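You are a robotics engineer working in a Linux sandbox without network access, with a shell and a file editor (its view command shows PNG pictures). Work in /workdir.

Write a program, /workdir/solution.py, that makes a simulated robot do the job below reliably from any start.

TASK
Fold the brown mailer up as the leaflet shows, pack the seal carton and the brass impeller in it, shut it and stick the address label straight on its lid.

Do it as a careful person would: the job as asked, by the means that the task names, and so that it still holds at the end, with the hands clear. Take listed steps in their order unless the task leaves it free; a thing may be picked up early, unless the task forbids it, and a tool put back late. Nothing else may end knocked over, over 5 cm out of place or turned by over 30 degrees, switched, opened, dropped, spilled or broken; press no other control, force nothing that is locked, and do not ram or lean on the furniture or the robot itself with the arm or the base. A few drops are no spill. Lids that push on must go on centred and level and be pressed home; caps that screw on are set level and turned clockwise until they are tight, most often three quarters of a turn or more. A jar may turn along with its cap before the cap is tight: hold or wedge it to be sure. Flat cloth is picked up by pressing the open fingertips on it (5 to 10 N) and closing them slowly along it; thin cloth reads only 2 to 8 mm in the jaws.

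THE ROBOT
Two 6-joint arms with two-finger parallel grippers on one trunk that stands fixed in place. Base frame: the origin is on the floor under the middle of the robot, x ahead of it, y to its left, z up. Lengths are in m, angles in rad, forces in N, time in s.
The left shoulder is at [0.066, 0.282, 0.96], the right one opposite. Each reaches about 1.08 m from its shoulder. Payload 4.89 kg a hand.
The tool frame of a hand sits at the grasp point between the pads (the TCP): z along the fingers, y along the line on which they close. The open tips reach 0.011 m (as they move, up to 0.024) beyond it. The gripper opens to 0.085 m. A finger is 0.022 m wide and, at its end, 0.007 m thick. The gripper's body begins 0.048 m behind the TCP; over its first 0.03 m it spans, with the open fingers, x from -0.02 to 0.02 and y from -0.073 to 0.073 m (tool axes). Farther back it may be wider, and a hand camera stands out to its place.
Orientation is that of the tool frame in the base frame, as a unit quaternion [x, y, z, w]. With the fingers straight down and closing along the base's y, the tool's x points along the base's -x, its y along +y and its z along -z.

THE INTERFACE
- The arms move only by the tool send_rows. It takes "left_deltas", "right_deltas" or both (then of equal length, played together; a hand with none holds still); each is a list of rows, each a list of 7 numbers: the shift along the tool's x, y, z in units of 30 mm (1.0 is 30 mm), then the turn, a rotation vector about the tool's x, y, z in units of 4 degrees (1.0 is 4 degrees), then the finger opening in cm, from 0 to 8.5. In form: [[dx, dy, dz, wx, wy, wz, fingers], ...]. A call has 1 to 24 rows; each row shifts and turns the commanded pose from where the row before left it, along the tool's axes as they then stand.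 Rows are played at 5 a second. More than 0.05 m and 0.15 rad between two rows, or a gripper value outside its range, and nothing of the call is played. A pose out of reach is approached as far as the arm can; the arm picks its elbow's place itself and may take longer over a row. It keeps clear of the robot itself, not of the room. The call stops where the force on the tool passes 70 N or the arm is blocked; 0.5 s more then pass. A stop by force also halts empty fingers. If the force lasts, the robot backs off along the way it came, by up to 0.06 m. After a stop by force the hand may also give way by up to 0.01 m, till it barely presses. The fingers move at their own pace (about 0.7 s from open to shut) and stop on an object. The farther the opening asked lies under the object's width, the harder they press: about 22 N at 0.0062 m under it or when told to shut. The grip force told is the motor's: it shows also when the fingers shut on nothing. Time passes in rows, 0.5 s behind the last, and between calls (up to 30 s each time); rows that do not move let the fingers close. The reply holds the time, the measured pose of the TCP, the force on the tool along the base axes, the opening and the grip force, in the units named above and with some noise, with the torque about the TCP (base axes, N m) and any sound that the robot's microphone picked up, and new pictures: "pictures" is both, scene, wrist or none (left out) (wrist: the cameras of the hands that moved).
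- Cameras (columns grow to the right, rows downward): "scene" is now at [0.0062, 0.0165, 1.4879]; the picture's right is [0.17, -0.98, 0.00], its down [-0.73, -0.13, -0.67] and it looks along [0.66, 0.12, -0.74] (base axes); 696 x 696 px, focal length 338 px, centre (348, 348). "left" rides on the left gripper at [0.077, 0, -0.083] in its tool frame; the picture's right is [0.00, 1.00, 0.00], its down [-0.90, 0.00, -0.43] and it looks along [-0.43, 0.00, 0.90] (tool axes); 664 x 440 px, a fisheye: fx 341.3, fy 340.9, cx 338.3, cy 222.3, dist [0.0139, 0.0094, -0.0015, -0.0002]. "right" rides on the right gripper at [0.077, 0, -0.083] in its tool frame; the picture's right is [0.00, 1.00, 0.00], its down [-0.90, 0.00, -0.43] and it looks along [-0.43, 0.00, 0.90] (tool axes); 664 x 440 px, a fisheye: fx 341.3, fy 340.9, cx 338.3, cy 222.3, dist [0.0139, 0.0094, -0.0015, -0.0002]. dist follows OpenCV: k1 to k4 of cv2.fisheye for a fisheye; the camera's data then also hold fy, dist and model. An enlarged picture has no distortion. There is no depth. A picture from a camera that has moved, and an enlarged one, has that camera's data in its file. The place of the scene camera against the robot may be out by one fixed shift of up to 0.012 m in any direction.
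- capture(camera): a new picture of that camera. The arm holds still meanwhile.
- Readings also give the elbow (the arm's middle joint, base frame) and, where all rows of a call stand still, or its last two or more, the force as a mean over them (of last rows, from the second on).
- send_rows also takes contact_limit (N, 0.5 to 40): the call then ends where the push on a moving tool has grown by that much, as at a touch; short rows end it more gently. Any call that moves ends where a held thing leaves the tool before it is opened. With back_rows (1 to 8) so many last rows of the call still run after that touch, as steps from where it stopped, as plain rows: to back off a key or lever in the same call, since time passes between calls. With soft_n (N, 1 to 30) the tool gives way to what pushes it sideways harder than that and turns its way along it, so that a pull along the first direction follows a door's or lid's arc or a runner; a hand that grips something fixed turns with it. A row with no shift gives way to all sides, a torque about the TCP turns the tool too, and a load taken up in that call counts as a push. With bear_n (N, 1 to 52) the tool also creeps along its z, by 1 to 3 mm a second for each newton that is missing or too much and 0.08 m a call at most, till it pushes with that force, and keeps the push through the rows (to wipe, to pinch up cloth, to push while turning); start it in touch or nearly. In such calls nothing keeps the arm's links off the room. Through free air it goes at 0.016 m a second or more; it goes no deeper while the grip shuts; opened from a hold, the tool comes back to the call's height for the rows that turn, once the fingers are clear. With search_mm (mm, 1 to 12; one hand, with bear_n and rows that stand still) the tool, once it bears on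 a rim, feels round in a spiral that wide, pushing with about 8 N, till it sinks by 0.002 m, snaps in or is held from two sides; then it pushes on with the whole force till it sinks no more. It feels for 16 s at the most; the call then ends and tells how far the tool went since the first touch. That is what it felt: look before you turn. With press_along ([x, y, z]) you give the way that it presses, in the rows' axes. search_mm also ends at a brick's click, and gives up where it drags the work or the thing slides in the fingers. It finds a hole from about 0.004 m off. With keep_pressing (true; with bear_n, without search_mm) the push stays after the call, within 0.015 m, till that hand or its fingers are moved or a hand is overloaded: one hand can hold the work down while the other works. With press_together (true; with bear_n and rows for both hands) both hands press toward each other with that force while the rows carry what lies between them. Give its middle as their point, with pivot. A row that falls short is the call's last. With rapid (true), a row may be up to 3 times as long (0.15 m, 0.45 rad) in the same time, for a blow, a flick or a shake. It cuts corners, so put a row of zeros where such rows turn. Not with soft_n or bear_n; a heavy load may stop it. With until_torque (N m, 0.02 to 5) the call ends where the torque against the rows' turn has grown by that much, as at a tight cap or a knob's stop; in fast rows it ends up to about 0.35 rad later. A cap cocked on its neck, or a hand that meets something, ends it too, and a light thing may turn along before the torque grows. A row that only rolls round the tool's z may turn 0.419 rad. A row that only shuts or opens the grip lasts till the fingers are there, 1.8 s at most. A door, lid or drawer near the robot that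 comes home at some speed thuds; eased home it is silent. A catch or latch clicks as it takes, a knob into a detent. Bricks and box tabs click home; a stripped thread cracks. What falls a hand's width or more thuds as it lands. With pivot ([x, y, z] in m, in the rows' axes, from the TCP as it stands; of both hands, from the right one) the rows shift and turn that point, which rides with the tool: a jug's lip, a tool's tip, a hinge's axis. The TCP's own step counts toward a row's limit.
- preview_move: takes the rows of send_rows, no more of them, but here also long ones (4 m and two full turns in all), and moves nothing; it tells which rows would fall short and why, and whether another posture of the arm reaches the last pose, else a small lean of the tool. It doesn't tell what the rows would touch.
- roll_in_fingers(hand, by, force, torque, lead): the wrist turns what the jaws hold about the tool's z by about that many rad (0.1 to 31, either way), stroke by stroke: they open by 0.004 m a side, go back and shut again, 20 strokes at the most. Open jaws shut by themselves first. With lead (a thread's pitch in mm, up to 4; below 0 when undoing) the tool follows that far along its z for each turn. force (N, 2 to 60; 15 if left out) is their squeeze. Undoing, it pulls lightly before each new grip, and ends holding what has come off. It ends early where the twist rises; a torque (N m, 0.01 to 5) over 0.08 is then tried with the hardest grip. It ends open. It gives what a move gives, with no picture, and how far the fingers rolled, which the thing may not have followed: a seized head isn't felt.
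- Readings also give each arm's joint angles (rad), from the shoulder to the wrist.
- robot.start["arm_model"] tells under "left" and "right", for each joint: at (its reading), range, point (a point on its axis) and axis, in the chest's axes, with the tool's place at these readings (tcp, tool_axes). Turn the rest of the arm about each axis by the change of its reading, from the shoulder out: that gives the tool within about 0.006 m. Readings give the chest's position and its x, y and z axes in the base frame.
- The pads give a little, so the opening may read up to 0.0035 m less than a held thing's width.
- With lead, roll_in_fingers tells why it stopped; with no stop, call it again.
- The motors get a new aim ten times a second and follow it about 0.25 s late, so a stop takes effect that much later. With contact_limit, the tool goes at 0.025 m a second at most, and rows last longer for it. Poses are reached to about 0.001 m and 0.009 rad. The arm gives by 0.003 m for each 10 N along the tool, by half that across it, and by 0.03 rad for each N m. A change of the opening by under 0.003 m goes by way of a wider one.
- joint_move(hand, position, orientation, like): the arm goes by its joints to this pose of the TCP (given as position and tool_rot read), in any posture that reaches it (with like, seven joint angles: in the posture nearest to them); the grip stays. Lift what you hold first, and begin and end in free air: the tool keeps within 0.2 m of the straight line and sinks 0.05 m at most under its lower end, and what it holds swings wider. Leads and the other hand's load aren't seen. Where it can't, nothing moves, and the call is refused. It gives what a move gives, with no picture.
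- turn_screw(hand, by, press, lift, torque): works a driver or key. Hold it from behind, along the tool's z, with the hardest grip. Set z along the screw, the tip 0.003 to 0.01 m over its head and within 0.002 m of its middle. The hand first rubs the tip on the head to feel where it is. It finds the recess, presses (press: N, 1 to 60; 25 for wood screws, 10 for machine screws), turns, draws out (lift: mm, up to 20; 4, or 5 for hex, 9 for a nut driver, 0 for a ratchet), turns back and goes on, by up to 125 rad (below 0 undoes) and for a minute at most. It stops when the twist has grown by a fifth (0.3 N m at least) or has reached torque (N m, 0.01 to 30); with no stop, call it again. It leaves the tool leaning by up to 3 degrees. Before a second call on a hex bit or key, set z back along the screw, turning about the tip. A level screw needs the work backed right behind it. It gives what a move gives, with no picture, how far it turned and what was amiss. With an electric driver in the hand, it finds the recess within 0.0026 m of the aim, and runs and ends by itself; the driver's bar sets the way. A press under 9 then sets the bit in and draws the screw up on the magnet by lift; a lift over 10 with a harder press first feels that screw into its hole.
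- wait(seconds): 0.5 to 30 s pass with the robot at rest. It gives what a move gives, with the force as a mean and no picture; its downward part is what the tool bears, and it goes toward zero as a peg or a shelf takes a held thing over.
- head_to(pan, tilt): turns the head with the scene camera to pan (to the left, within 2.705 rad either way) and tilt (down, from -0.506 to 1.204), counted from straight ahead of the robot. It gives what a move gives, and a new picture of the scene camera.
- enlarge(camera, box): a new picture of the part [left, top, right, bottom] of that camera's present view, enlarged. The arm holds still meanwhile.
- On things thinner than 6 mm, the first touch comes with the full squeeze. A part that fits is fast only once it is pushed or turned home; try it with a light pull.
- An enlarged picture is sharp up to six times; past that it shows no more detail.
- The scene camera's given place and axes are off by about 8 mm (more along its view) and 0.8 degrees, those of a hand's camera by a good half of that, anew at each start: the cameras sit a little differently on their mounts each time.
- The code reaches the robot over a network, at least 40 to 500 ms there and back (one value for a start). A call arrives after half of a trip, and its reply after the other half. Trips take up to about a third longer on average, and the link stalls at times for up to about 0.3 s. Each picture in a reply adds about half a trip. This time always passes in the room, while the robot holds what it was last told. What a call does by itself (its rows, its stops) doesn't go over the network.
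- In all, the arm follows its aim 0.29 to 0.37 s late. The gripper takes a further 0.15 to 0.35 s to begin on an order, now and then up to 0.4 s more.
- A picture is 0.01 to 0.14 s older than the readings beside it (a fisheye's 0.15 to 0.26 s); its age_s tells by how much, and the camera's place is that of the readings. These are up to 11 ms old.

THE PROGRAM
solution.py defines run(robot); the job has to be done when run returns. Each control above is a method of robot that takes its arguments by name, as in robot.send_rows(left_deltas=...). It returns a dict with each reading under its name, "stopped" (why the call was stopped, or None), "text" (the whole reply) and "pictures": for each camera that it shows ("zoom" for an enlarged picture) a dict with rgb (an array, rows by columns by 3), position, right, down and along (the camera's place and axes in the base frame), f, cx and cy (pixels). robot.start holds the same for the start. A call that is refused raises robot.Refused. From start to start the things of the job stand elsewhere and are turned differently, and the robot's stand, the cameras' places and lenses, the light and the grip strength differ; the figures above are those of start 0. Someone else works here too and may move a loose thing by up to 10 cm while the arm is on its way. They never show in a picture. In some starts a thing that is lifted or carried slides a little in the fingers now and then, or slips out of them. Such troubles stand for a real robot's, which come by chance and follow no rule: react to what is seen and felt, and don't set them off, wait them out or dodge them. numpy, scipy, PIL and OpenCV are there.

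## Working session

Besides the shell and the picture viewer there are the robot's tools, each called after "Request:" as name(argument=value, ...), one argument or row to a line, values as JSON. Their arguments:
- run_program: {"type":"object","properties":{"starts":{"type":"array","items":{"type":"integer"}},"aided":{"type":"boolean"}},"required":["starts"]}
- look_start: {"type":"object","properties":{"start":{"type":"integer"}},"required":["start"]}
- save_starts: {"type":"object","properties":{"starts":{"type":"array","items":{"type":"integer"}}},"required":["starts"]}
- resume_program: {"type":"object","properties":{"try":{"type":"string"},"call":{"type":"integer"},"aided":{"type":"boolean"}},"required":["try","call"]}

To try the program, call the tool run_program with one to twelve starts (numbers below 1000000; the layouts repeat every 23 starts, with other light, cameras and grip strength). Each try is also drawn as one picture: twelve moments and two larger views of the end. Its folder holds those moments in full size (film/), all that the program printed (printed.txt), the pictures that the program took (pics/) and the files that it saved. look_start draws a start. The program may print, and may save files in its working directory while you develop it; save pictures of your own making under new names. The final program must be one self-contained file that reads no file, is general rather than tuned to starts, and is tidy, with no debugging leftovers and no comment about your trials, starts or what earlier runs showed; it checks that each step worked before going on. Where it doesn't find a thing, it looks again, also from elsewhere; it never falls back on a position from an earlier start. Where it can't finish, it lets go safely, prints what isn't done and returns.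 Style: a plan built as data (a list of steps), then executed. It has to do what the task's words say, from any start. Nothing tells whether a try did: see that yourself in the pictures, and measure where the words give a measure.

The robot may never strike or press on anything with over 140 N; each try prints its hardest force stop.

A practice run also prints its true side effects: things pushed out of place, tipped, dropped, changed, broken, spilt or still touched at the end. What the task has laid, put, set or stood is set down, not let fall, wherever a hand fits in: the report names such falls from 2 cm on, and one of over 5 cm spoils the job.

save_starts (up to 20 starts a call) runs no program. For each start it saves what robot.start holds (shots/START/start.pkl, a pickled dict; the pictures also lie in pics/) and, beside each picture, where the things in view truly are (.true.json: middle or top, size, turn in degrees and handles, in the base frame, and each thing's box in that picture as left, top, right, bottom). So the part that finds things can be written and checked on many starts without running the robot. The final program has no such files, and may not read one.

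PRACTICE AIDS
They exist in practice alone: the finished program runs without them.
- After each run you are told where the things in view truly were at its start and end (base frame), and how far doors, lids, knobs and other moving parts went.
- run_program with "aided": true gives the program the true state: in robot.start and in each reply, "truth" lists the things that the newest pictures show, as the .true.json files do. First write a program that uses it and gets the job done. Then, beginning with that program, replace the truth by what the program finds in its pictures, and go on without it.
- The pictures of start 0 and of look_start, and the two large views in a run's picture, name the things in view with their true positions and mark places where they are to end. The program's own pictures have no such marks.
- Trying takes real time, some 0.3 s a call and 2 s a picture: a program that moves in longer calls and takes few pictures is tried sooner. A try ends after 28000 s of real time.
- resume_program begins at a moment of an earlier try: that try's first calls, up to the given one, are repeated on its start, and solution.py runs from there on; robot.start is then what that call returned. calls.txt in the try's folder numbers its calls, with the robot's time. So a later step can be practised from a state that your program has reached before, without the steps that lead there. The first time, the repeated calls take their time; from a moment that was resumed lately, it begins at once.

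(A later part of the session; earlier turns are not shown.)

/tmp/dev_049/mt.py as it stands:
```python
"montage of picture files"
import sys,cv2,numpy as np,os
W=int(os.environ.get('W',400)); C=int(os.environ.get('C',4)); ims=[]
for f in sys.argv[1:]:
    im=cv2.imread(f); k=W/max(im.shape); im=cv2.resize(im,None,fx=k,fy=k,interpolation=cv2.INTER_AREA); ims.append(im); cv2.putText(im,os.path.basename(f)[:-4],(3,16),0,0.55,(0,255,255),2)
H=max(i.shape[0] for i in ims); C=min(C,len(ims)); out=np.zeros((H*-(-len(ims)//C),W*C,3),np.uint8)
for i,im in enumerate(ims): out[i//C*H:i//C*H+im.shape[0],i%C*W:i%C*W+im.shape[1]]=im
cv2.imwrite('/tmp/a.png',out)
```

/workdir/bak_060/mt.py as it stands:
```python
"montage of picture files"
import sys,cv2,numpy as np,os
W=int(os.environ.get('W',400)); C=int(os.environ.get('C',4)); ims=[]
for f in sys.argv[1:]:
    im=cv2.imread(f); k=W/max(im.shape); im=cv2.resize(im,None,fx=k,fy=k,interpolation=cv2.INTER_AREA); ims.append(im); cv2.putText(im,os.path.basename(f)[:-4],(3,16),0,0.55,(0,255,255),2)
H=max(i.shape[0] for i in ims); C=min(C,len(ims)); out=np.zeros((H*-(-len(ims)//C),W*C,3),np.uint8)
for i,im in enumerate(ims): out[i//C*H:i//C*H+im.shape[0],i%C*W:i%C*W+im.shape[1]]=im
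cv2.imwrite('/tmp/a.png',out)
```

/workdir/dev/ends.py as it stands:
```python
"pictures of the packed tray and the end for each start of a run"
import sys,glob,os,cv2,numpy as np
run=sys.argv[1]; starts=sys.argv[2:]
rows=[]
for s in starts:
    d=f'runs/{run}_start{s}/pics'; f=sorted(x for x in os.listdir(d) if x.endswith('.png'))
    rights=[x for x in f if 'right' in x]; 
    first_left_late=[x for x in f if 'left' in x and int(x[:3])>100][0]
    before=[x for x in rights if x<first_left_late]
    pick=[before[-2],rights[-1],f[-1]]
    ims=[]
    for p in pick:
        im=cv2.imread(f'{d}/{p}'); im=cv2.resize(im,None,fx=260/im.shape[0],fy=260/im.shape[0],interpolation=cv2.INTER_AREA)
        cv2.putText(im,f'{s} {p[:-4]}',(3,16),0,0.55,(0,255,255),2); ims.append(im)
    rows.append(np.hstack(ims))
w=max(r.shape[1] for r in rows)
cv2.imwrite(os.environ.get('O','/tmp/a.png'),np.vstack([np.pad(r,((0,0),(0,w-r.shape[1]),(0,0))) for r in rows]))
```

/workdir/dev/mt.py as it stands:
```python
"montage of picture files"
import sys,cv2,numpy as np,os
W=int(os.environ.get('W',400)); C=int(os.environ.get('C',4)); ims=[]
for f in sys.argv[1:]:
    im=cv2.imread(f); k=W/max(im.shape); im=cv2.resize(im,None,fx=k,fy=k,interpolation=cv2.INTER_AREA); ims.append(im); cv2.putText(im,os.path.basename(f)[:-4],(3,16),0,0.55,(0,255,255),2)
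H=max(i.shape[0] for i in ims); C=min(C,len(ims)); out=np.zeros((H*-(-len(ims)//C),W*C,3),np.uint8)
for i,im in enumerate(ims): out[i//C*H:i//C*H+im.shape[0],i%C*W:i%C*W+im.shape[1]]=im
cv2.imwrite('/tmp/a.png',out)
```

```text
truly, at the end (base frame, m): brown mailer middle [0.681, -0.012, 0.741], turned -88.0 degrees; address label middle [0.683, -0.03, 0.804], turned -89.0 degrees; brown mailer right wall top middle [0.684, -0.103, 0.804], turned to 90.7 degrees (shut 90.0, open 0.0); brown mailer left wall top middle [0.678, 0.078, 0.804], turned to 91.0 degrees (shut 90.0, open 0.0); brown mailer right outer wall middle [0.684, -0.106, 0.773], turned to 89.6 degrees (shut 90.0, open 0.0); brown mailer left outer wall middle [0.678, 0.081, 0.773], turned to 89.6 degrees (shut 90.0, open 0.0); brown mailer right inner wall middle [0.684, -0.099, 0.773], turned to 88.6 degrees (shut 90.0, open 0.0); brown mailer right lid wing middle [0.686, -0.093, 0.779], turned to 92.7 degrees (shut 90.0, open 0.0); brown mailer left inner wall middle [0.678, 0.074, 0.773], turned to 88.4 degrees (shut 90.0, open 0.0); brown mailer left lid wing middle [0.681, 0.068, 0.779], turned to 95.0 degrees (shut 90.0, open 0.0); scrap tray middle [0.73, -0.52, 0.755], turned -90.0 degrees; brown mailer lid middle [0.683, -0.012, 0.802], turned to 92.6 degrees (shut 90.0, open 0.0); brown mailer front wall middle [0.624, -0.014, 0.773], turned to 89.0 degrees (shut 90.0, open 0.0); brown mailer tuck flap middle [0.628, -0.014, 0.772], turned to 86.8 degrees (shut 90.0, open 0.0); brown mailer back wall middle [0.738, -0.01, 0.773], turned to 89.8 degrees (shut 90.0, open 0.0); label feeder middle [0.921, 0.3, 0.777], turned -63.0 degrees
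truly, parts that move: brown mailer right front ear turns from 90 (shut) to 0 (open) degrees: -0 at the start, -2.2 to 154.3 on the way, 89.5 at the end; brown mailer left inner wall turns from 90 (shut) to 0 (open) degrees: 0 at the start, 0 to 109.7 on the way, 88.4 at the end; brown mailer front wall turns from 90 (shut) to 0 (open) degrees: 0 at the start, -1.1 to 135.6 on the way, 89 at the end; brown mailer left front ear turns from 90 (shut) to 0 (open) degrees: -0 at the start, -2.2 to 157.7 on the way, 89.5 at the end; brown mailer left wall top turns from 90 (shut) to 0 (open) degrees: 0 at the start, 0 to 92.4 on the way, 91 at the end; brown mailer left outer wall turns from 90 (shut) to 0 (open) degrees: -0 at the start, -0 to 90.4 on the way, 89.6 at the end; brown mailer right outer wall turns from 90 (shut) to 0 (open) degrees: -0 at the start, -0 to 90.4 on the way, 89.6 at the end; brown mailer right wall top turns from 90 (shut) to 0 (open) degrees: 0 at the start, 0 to 92.1 on the way, 90.7 at the end
The mailer is folded, packed, shut and labelled.

start 73: the program ran to its end; ended at 610 s after 290 calls; force stops 0; side effects: none; picture: runs/062_start73/film.png
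truly, at the start (base frame, m): brown mailer middle [0.745, 0.057, 0.741], turned -92.0 degrees; seal carton middle [0.825, -0.208, 0.749], turned -134.0 degrees; brown mailer inside top [0.749, 0.057, 0.743], turned -92.0 degrees; brass impeller middle [0.919, -0.165, 0.749], turned 149.0 degrees; address label middle [0.765, 0.419, 0.815], turned -110.0 degrees; brown mailer left front ear middle [0.663, 0.175, 0.741], turned to -0.0 degrees (shut 90.0, open 0.0); brown mailer right front ear middle [0.654, -0.055, 0.741], turned to -0.0 degrees (shut 90.0, open 0.0); brown mailer right inner wall middle [0.737, -0.137, 0.741], turned to 0.0 degrees (shut 90.0, open 0.0); brown mailer left inner wall middle [0.752, 0.251, 0.741], turned to 0.0 degrees (shut 90.0, open 0.0); brown mailer left wall top middle [0.751, 0.216, 0.741], turned to 0.0 degrees (shut 90.0, open 0.0); brown mailer right wall top middle [0.739, -0.103, 0.741], turned to 0.0 degrees (shut 90.0, open 0.0); brown mailer left outer wall middle [0.75, 0.182, 0.741], turned to -0.0 degrees (shut 90.0, open 0.0); brown mailer right outer wall middle [0.74, -0.068, 0.741], turned to -0.0 degrees (shut 90.0, open 0.0); brown mailer front wall middle [0.657, 0.06, 0.741], turned to 0.0 degrees (shut 90.0, open 0.0); label feeder middle [0.798, 0.407, 0.777], turned -110.0 degrees; brown mailer left back ear middle [0.836, 0.168, 0.741], turned to 0.0 degrees (shut 90.0, open 0.0)
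truly, at the end (base frame, m): brown mailer middle [0.694, 0.021, 0.741], turned -89.0 degrees; address label middle [0.697, 0.003, 0.804], turned -90.0 degrees; brown mailer left wall top middle [0.693, 0.111, 0.804], turned to 91.5 degrees (shut 90.0, open 0.0); brown mailer right wall top middle [0.695, -0.069, 0.804], turned to 91.1 degrees (shut 90.0, open 0.0); label feeder middle [0.798, 0.407, 0.777], turned -110.0 degrees; brown mailer left outer wall middle [0.693, 0.114, 0.773], turned to 89.6 degrees (shut 90.0, open 0.0); brown mailer right outer wall middle [0.695, -0.073, 0.773], turned to 89.6 degrees (shut 90.0, open 0.0); brown mailer left inner wall middle [0.693, 0.107, 0.773], turned to 87.9 degrees (shut 90.0, open 0.0); brown mailer right inner wall middle [0.695, -0.065, 0.773], turned to 88.3 degrees (shut 90.0, open 0.0); brown mailer left lid wing middle [0.694, 0.101, 0.779], turned to 94.9 degrees (shut 90.0, open 0.0); brown mailer right lid wing middle [0.696, -0.059, 0.779], turned to 95.7 degrees (shut 90.0, open 0.0); scrap tray middle [0.73, -0.47, 0.755], turned -90.0 degrees; brown mailer lid middle [0.695, 0.021, 0.802], turned to 91.9 degrees (shut 90.0, open 0.0); brown mailer front wall middle [0.637, 0.02, 0.773], turned to 89.0 degrees (shut 90.0, open 0.0); brown mailer tuck flap middle [0.64, 0.02, 0.772], turned to 87.6 degrees (shut 90.0, open 0.0); brown mailer back wall middle [0.75, 0.022, 0.773], turned to 90.5 degrees (shut 90.0, open 0.0)
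truly, parts that move: brown mailer left front ear turns from 90 (shut) to 0 (open) degrees: -0 at the start, -4.2 to 154.8 on the way, 89.5 at the end; brown mailer right front ear turns from 90 (shut) to 0 (open) degrees: -0 at the start, -4.2 to 158.1 on the way, 89.5 at the end; brown mailer right inner wall turns from 90 (shut) to 0 (open) degrees: 0 at the start, 0 to 114.2 on the way, 88.3 at the end; brown mailer left inner wall turns from 90 (shut) to 0 (open) degrees: 0 at the start, 0 to 109.6 on the way, 87.9 at the end; brown mailer left wall top turns from 90 (shut) to 0 (open) degrees: 0 at the start, 0 to 92.9 on the way, 91.5 at the end; brown mailer right wall top turns from 90 (shut) to 0 (open) degrees: 0 at the start, 0 to 92.5 on the way, 91.1 at the end; brown mailer left outer wall turns from 90 (shut) to 0 (open) degrees: -0 at the start, -0 to 90.4 on the way, 89.6 at the end; brown mailer right outer wall turns from 90 (shut) to 0 (open) degrees: -0 at the start, -0 to 90.4 on the way, 89.6 at the end
The mailer is folded, packed, shut and labelled.

start 76: the program ran to its end; ended at 595 s after 276 calls; force stops 0; side effects: none; picture: runs/062_start76/film.png
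truly, at the start (base frame, m): brown mailer middle [0.718, 0.066, 0.741], turned -94.0 degrees; seal carton middle [0.766, -0.3, 0.749], turned 39.0 degrees; brown mailer inside top [0.722, 0.066, 0.743], turned -94.0 degrees; brass impeller middle [0.911, -0.233, 0.749], turned 105.0 degrees; address label middle [0.809, 0.376, 0.815], turned -110.0 degrees; brown mailer left front ear middle [0.639, 0.187, 0.741], turned to -0.0 degrees (shut 90.0, open 0.0); brown mailer front wall middle [0.63, 0.072, 0.741], turned to 0.0 degrees (shut 90.0, open 0.0); brown mailer left outer wall middle [0.726, 0.191, 0.741], turned to -0.0 degrees (shut 90.0, open 0.0); brown mailer left wall top middle [0.728, 0.226, 0.741], turned to 0.0 degrees (shut 90.0, open 0.0); brown mailer left inner wall middle [0.731, 0.26, 0.741], turned to 0.0 degrees (shut 90.0, open 0.0); brown mailer right front ear middle [0.623, -0.043, 0.741], turned to -0.0 degrees (shut 90.0, open 0.0); brown mailer right inner wall middle [0.704, -0.128, 0.741], turned to 0.0 degrees (shut 90.0, open 0.0); brown mailer right wall top middle [0.707, -0.093, 0.741], turned to 0.0 degrees (shut 90.0, open 0.0); brown mailer left back ear middle [0.812, 0.175, 0.741], turned to 0.0 degrees (shut 90.0, open 0.0); brown mailer right outer wall middle [0.709, -0.059, 0.741], turned to -0.0 degrees (shut 90.0, open 0.0); brown mailer back wall middle [0.805, 0.06, 0.741], turned to -0.0 degrees (shut 90.0, open 0.0)
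truly, at the end (base frame, m): brown mailer middle [0.692, -0.02, 0.741], turned -89.0 degrees; address label middle [0.695, -0.038, 0.804], turned -90.0 degrees; brown mailer right wall top middle [0.693, -0.11, 0.804], turned to 91.0 degrees (shut 90.0, open 0.0); brown mailer left wall top middle [0.691, 0.07, 0.804], turned to 92.1 degrees (shut 90.0, open 0.0); brown mailer right outer wall middle [0.693, -0.113, 0.773], turned to 89.6 degrees (shut 90.0, open 0.0); brown mailer left outer wall middle [0.691, 0.074, 0.773], turned to 89.6 degrees (shut 90.0, open 0.0); brown mailer right inner wall middle [0.693, -0.106, 0.773], turned to 88.4 degrees (shut 90.0, open 0.0); brown mailer left inner wall middle [0.691, 0.067, 0.773], turned to 87.2 degrees (shut 90.0, open 0.0); brown mailer left lid wing middle [0.693, 0.061, 0.779], turned to 92.7 degrees (shut 90.0, open 0.0); brown mailer right lid wing middle [0.694, -0.1, 0.779], turned to 94.3 degrees (shut 90.0, open 0.0); label feeder middle [0.842, 0.364, 0.777], turned -110.0 degrees; scrap tray middle [0.73, -0.52, 0.755], turned -90.0 degrees; brown mailer lid middle [0.693, -0.02, 0.802], turned to 91.7 degrees (shut 90.0, open 0.0); brown mailer front wall middle [0.635, -0.02, 0.773], turned to 89.0 degrees (shut 90.0, open 0.0); brown mailer tuck flap middle [0.638, -0.02, 0.772], turned to 87.8 degrees (shut 90.0, open 0.0); brown mailer back wall middle [0.748, -0.019, 0.773], turned to 90.7 degrees (shut 90.0, open 0.0)
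truly, parts that move: brown mailer left front ear turns from 90 (shut) to 0 (open) degrees: -0 at the start, -0.1 to 157.4 on the way, 89.5 at the end; brown mailer front wall turns from 90 (shut) to 0 (open) degrees: 0 at the start, -1.3 to 133.6 on the way, 89 at the end; brown mailer left outer wall turns from 90 (shut) to 0 (open) degrees: -0 at the start, -0 to 90.4 on the way, 89.6 at the end; brown mailer left wall top turns from 90 (shut) to 0 (open) degrees: 0 at the start, 0 to 93 on the way, 92.1 at the end; brown mailer left inner wall turns from 90 (shut) to 0 (open) degrees: 0 at the start, 0 to 104.4 on the way, 87.2 at the end; brown mailer right front ear turns from 90 (shut) to 0 (open) degrees: -0 at the start, -0.1 to 158.6 on the way, 89.5 at the end; brown mailer right inner wall turns from 90 (shut) to 0 (open) degrees: 0 at the start, 0 to 119.9 on the way, 88.4 at the end; brown mailer right wall top turns from 90 (shut) to 0 (open) degrees: 0 at the start, 0 to 92.4 on the way, 91 at the end
The mailer is folded, packed, shut and labelled.

start 79: the program ran to its end; ended at 611 s after 304 calls; force stops 0; side effects: none; picture: runs/062_start79/film.png
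truly, at the start (base frame, m): brown mailer middle [0.782, 0.18, 0.741], turned -55.0 degrees; seal carton middle [0.758, -0.165, 0.749], turned 72.0 degrees; brown mailer inside top [0.785, 0.182, 0.743], turned -55.0 degrees; brass impeller middle [0.938, -0.155, 0.749], turned -57.0 degrees; address label middle [0.748, 0.493, 0.815], turned -100.0 degrees; brown mailer left inner wall middle [0.671, 0.339, 0.741], turned to 0.0 degrees (shut 90.0, open 0.0); brown mailer left wall top middle [0.691, 0.311, 0.741], turned to 0.0 degrees (shut 90.0, open 0.0); brown mailer left outer wall middle [0.71, 0.282, 0.741], turned to -0.0 degrees (shut 90.0, open 0.0); brown mailer left back ear middle [0.787, 0.324, 0.741], turned to 0.0 degrees (shut 90.0, open 0.0); brown mailer left front ear middle [0.645, 0.225, 0.741], turned to -0.0 degrees (shut 90.0, open 0.0); label feeder middle [0.783, 0.487, 0.777], turned -100.0 degrees; brown mailer left lid wing middle [0.865, 0.366, 0.741], turned to 0.0 degrees (shut 90.0, open 0.0); brown mailer back wall middle [0.854, 0.23, 0.741], turned to -0.0 degrees (shut 90.0, open 0.0); brown mailer front wall middle [0.71, 0.13, 0.741], turned to 0.0 degrees (shut 90.0, open 0.0); brown mailer lid middle [0.925, 0.279, 0.741], turned to -0.0 degrees (shut 90.0, open 0.0); brown mailer right front ear middle [0.776, 0.036, 0.741], turned to -0.0 degrees (shut 90.0, open 0.0)
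truly, at the end (base frame, m): brown mailer middle [0.741, 0.079, 0.741], turned -90.0 degrees; address label middle [0.742, 0.061, 0.804], turned -90.0 degrees; label feeder middle [0.783, 0.487, 0.777], turned -100.0 degrees; brown mailer left wall top middle [0.741, 0.169, 0.804], turned to 91.9 degrees (shut 90.0, open 0.0); brown mailer right wall top middle [0.741, -0.011, 0.805], turned to 90.3 degrees (shut 90.0, open 0.0); brown mailer left outer wall middle [0.741, 0.173, 0.773], turned to 89.6 degrees (shut 90.0, open 0.0); brown mailer right outer wall middle [0.742, -0.014, 0.773], turned to 89.6 degrees (shut 90.0, open 0.0); brown mailer left inner wall middle [0.741, 0.166, 0.773], turned to 87.4 degrees (shut 90.0, open 0.0); brown mailer left lid wing middle [0.742, 0.16, 0.779], turned to 92.6 degrees (shut 90.0, open 0.0); brown mailer right inner wall middle [0.741, -0.007, 0.773], turned to 89.0 degrees (shut 90.0, open 0.0); brown mailer right lid wing middle [0.743, -0.002, 0.779], turned to 91.3 degrees (shut 90.0, open 0.0); scrap tray middle [0.78, -0.42, 0.755], turned -90.0 degrees; brown mailer lid middle [0.742, 0.079, 0.802], turned to 91.5 degrees (shut 90.0, open 0.0); brown mailer front wall middle [0.684, 0.079, 0.773], turned to 89.0 degrees (shut 90.0, open 0.0); brown mailer tuck flap middle [0.687, 0.079, 0.772], turned to 88.1 degrees (shut 90.0, open 0.0); brown mailer back wall middle [0.797, 0.079, 0.773], turned to 91.0 degrees (shut 90.0, open 0.0)
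truly, parts that move: brown mailer left inner wall turns from 90 (shut) to 0 (open) degrees: 0 at the start, 0 to 101.2 on the way, 87.4 at the end; brown mailer left wall top turns from 90 (shut) to 0 (open) degrees: 0 at the start, 0 to 92.7 on the way, 91.9 at the end; brown mailer left outer wall turns from 90 (shut) to 0 (open) degrees: -0 at the start, -0 to 90.4 on the way, 89.6 at the end; brown mailer left back ear turns from 90 (shut) to 0 (open) degrees: 0 at the start, -16.9 to 148.7 on the way, 89.5 at the end; brown mailer left front ear turns from 90 (shut) to 0 (open) degrees: -0 at the start, -0.1 to 156 on the way, 89.5 at the end; brown mailer left lid wing turns from 90 (shut) to 0 (open) degrees: 0 at the start, -1.5 to 172 on the way, 92.6 at the end; brown mailer back wall turns from 90 (shut) to 0 (open) degrees: -0 at the start, -0.8 to 142.5 on the way, 91 at the end; brown mailer front wall turns from 90 (shut) to 0 (open) degrees: 0 at the start, -1.2 to 134.2 on the way, 89 at the end
The mailer is folded, packed, shut and labelled.

start 81: the program ran to its end; ended at 655 s after 284 calls; force stops 0; side effects: none; picture: runs/062_start81/film.png
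truly, at the start (base frame, m): brown mailer middle [0.741, -0.012, 0.741], turned -84.0 degrees; seal carton middle [0.832, -0.349, 0.749], turned -5.0 degrees; brown mailer inside top [0.745, -0.012, 0.743], turned -84.0 degrees; brass impeller middle [0.912, -0.222, 0.749], turned 125.0 degrees; address label middle [0.89, 0.386, 0.815], turned -94.0 degrees; brown mailer left inner wall middle [0.722, 0.181, 0.741], turned to 0.0 degrees (shut 90.0, open 0.0); brown mailer left wall top middle [0.725, 0.147, 0.741], turned to 0.0 degrees (shut 90.0, open 0.0); brown mailer left front ear middle [0.643, 0.094, 0.741], turned to -0.0 degrees (shut 90.0, open 0.0); brown mailer left outer wall middle [0.729, 0.112, 0.741], turned to -0.0 degrees (shut 90.0, open 0.0); brown mailer right inner wall middle [0.76, -0.206, 0.741], turned to 0.0 degrees (shut 90.0, open 0.0); brown mailer right front ear middle [0.666, -0.135, 0.741], turned to -0.0 degrees (shut 90.0, open 0.0); brown mailer right wall top middle [0.756, -0.172, 0.741], turned to 0.0 degrees (shut 90.0, open 0.0); brown mailer left back ear middle [0.816, 0.11, 0.741], turned to 0.0 degrees (shut 90.0, open 0.0); brown mailer right outer wall middle [0.753, -0.137, 0.741], turned to -0.0 degrees (shut 90.0, open 0.0); brown mailer front wall middle [0.654, -0.021, 0.741], turned to -0.0 degrees (shut 90.0, open 0.0); brown mailer right back ear middle [0.838, -0.119, 0.741], turned to 0.0 degrees (shut 90.0, open 0.0)
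truly, at the end (base frame, m): brown mailer middle [0.74, 0.019, 0.741], turned -89.0 degrees; address label middle [0.742, 0.002, 0.804], turned -89.0 degrees; brown mailer right wall top middle [0.742, -0.072, 0.805], turned to 90.3 degrees (shut 90.0, open 0.0); brown mailer left wall top middle [0.738, 0.109, 0.804], turned to 91.6 degrees (shut 90.0, open 0.0); brown mailer right outer wall middle [0.742, -0.075, 0.773], turned to 89.6 degrees (shut 90.0, open 0.0); brown mailer left outer wall middle [0.738, 0.112, 0.773], turned to 89.6 degrees (shut 90.0, open 0.0); brown mailer right inner wall middle [0.742, -0.068, 0.773], turned to 89.0 degrees (shut 90.0, open 0.0); brown mailer left inner wall middle [0.738, 0.105, 0.773], turned to 87.7 degrees (shut 90.0, open 0.0); brown mailer right lid wing middle [0.744, -0.061, 0.779], turned to 95.5 degrees (shut 90.0, open 0.0); brown mailer left lid wing middle [0.74, 0.1, 0.779], turned to 91.2 degrees (shut 90.0, open 0.0); label feeder middle [0.926, 0.383, 0.777], turned -94.0 degrees; brown mailer lid middle [0.741, 0.019, 0.802], turned to 92.4 degrees (shut 90.0, open 0.0); scrap tray middle [0.78, -0.52, 0.755], turned -90.0 degrees; brown mailer front wall middle [0.683, 0.017, 0.773], turned to 89.0 degrees (shut 90.0, open 0.0); brown mailer tuck flap middle [0.687, 0.017, 0.772], turned to 87.1 degrees (shut 90.0, open 0.0); brown mailer back wall middle [0.796, 0.02, 0.773], turned to 90.0 degrees (shut 90.0, open 0.0)
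truly, parts that move: brown mailer left inner wall turns from 90 (shut) to 0 (open) degrees: 0 at the start, 0 to 100.9 on the way, 87.7 at the end; brown mailer left wall top turns from 90 (shut) to 0 (open) degrees: 0 at the start, 0 to 92.2 on the way, 91.6 at the end; brown mailer left front ear turns from 90 (shut) to 0 (open) degrees: -0 at the start, -0 to 154.9 on the way, 89.5 at the end; brown mailer left outer wall turns from 90 (shut) to 0 (open) degrees: -0 at the start, -0 to 90.4 on the way, 89.6 at the end; brown mailer right inner wall turns from 90 (shut) to 0 (open) degrees: 0 at the start, 0 to 114.3 on the way, 89 at the end; brown mailer right front ear turns from 90 (shut) to 0 (open) degrees: -0 at the start, -0 to 157.8 on the way, 89.5 at the end; brown mailer right wall top turns from 90 (shut) to 0 (open) degrees: 0 at the start, 0 to 91.7 on the way, 90.3 at the end; brown mailer left back ear turns from 90 (shut) to 0 (open) degrees: 0 at the start, -19.1 to 149.5 on the way, 89.5 at the end
The mailer is folded, packed, shut and labelled.
```

```bash
cd /workdir && O=/tmp/e1.png python3 dev/ends.py 062 45 61 64 65 69; O=/tmp/e2.png python3 dev/ends.py 062 71 73 76 79 81; cmp solution.py runs/062_start45/solution.py && echo same; for s in 45 61 64 65 69 71 73 76 79 81; do echo "$s: $(ls runs/062_start$s/pics | grep png | sed 's/.png//; s/_zoom/z/; s/_right/R/; s/_left/L/; s/_scene/S/' | tail -n +14 | tr '\n' ' ')"; done; cp -r dev bak_062; cp solution.py bak_062/solution_final_062.py
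```

```text
same
45: 016R 027R 031z 038z 041z 060z 068z 076z 086z 094z 104z 109z 124z 131z 144z 148z 154z 160z 162R 168z 176R 178z 185R 187z 189R 195z 203R 205z 222z 233z 239z 254z 255R 258L 260L 278z 279z 313z 314R 315z 
61: 017z 023z 026z 033z 036z 042z 045z 063z 071z 079z 089z 096z 106z 111z 127z 134z 147z 151z 157z 163z 165R 172z 179R 181z 188R 190z 192R 199z 206R 208z 225z 236z 242z 257z 258R 261L 263L 281z 282z 315z 316R 317z 
64: 017R 028R 032R 043R 047z 054z 056z 075z 083z 091z 101z 109z 118z 123z 140z 147z 160z 165z 170z 176z 178R 185z 192R 195z 201R 203z 205R 212z 219R 221z 238z 249z 255z 270z 271R 274L 276L 294z 295z 328z 329R 330z 
65: 016z 022z 025z 031z 034z 053z 061z 069z 079z 087z 097z 102z 119z 126z 140z 145z 150z 156z 158R 165z 173R 175z 181R 183z 186R 192z 199R 202z 218z 229z 236z 251z 252R 254L 256L 274z 275z 308z 309R 310z 
69: 016R 027R 031R 043R 047z 053z 056z 074z 082z 090z 100z 107z 117z 122z 137z 144z 156z 161z 167z 172z 174R 181z 189R 191z 197R 199z 202R 208z 215R 218z 234z 245z 252z 267z 268R 270L 272L 291z 292z 326z 327R 328z 
71: 016R 027R 031R 042R 046z 053z 056z 074z 082z 090z 100z 107z 117z 122z 142z 149z 164z 169z 175z 180z 182R 189z 196R 199z 205R 207z 209R 216z 223R 225z 242z 253z 259z 274z 275R 278L 280L 298z 299z 333z 334R 335z 
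73: 016R 027R 031R 042R 047z 053z 056z 075z 083z 090z 100z 107z 117z 122z 138z 145z 158z 162z 168z 174z 176R 182z 190R 192z 199R 201z 203R 209z 217R 219z 236z 247z 254z 270z 271R 273L 275L 294z 295z 329z 330R 331z 
76: 016R 027R 031z 038z 041z 060z 068z 076z 086z 094z 104z 109z 125z 132z 145z 150z 155z 161z 163R 170z 177R 180z 186R 188z 191R 197z 205R 207z 223z 234z 241z 256z 257R 259L 261L 281z 282z 315z 316R 317z 
79: 016R 023R 027R 039R 043R 054R 058z 064z 066z 073z 075z 093z 101z 108z 118z 125z 135z 140z 156z 162z 175z 179z 185z 191z 193R 199z 208R 210z 216R 219z 221R 227z 235R 237z 253z 264z 271z 286z 287R 289L 291L 309z 310z 343z 344R 345z 
81: 017R 024R 028R 040R 044z 050z 053z 071z 079z 086z 097z 104z 114z 119z 132z 139z 154z 158z 164z 170z 172R 178z 186R 188z 195R 197z 199R 205z 213R 215z 232z 243z 249z 264z 265R 268L 270L 288z 289z 323z 324R 325z 
```

View /tmp/e1.png

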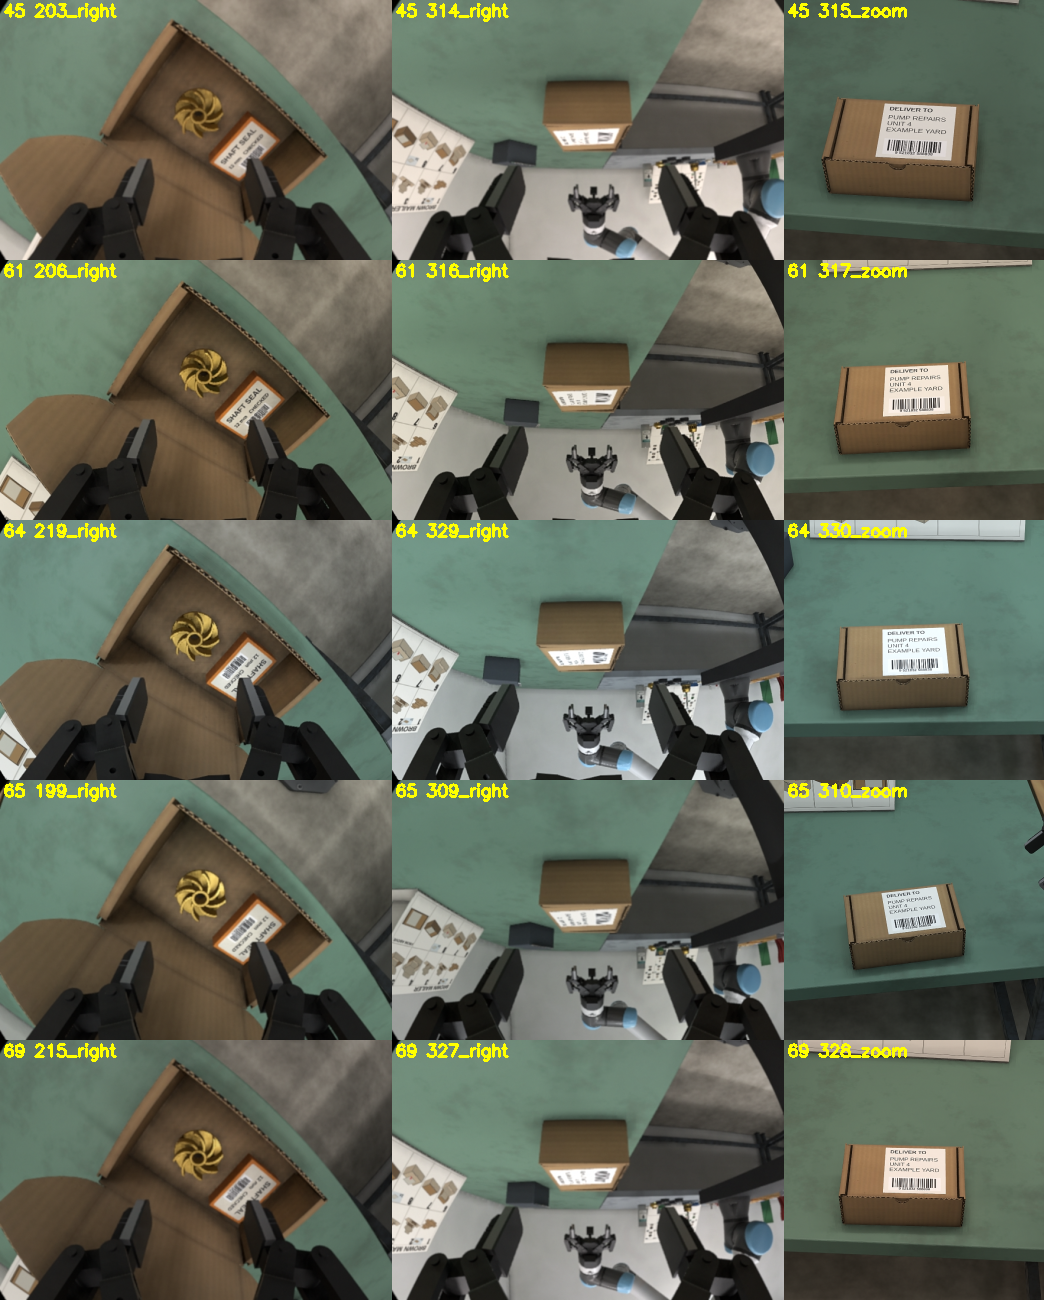

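View /tmp/e2.png

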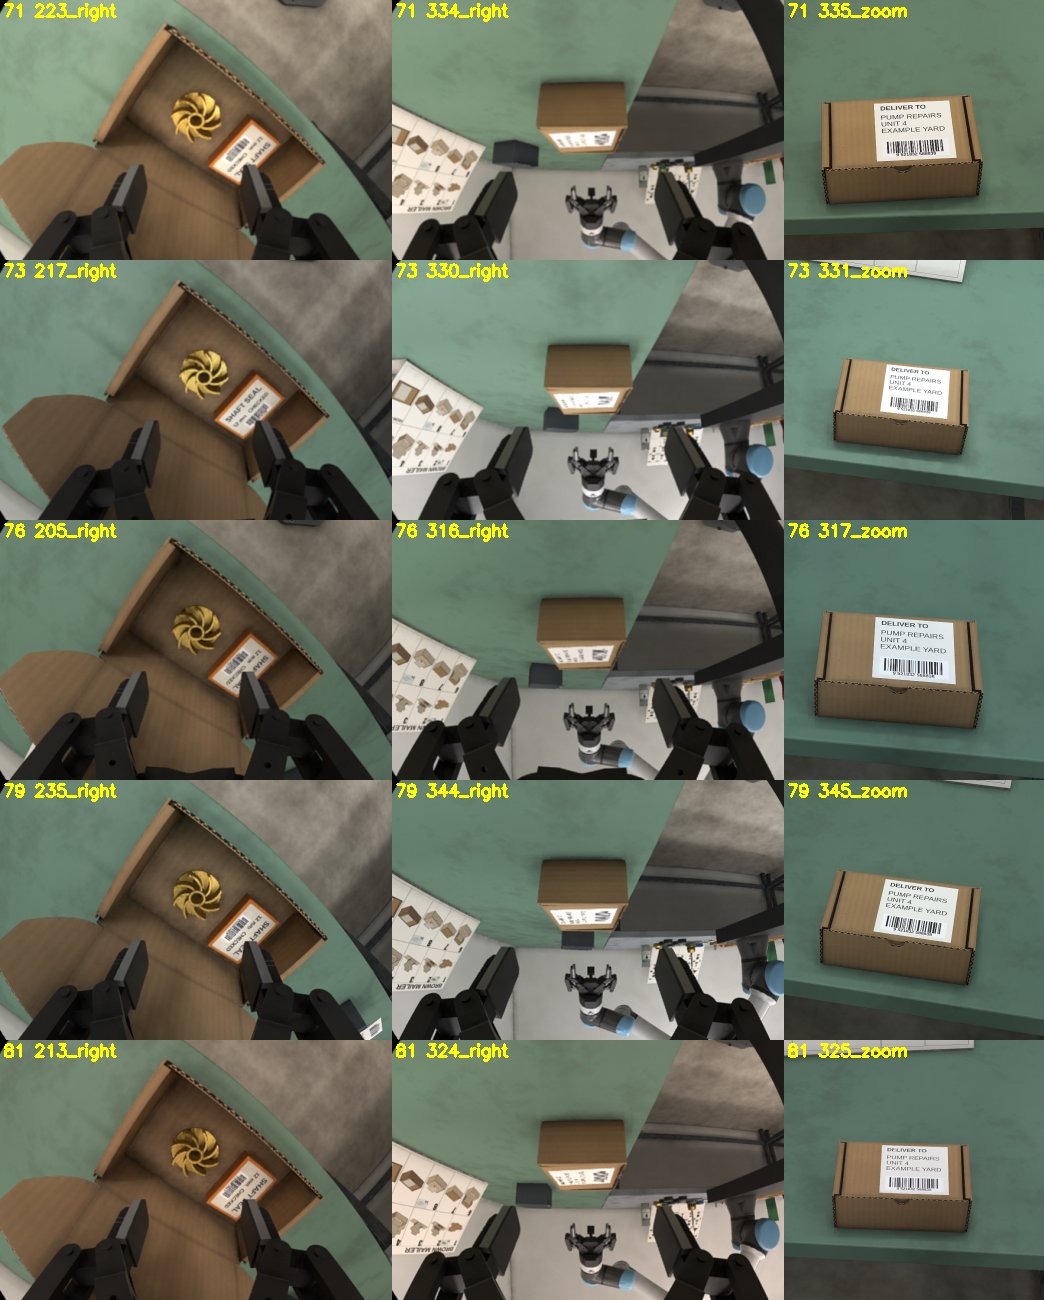

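```bash
cd /workdir && P=runs/062_start; W=330 C=3 python3 dev/mt.py ${P}79/pics/{016,023,039}_right.png ${P}81/pics/{017,024,040}_right.png; grep -n -i -E "truth|open\(|pickle|debug|start [0-9]|trial|run [0-9]" solution.py; wc -l solution.py
```

```text
1510 solution.py
```

View /tmp/a.png

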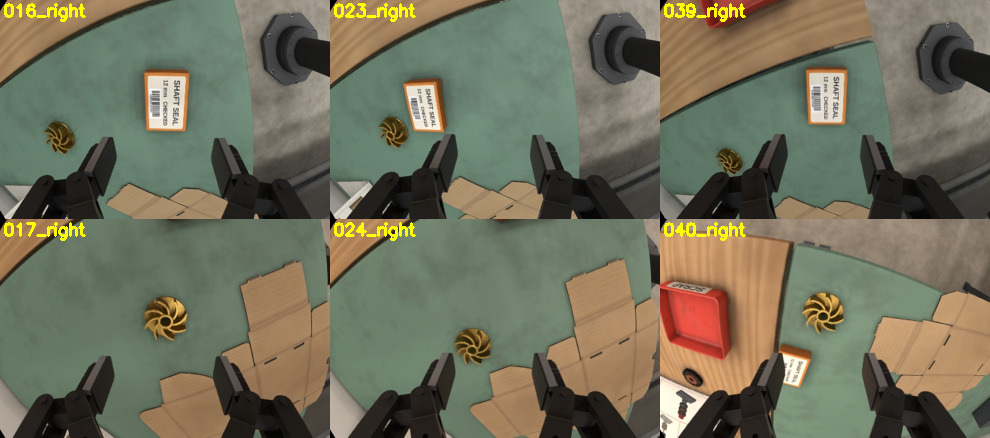

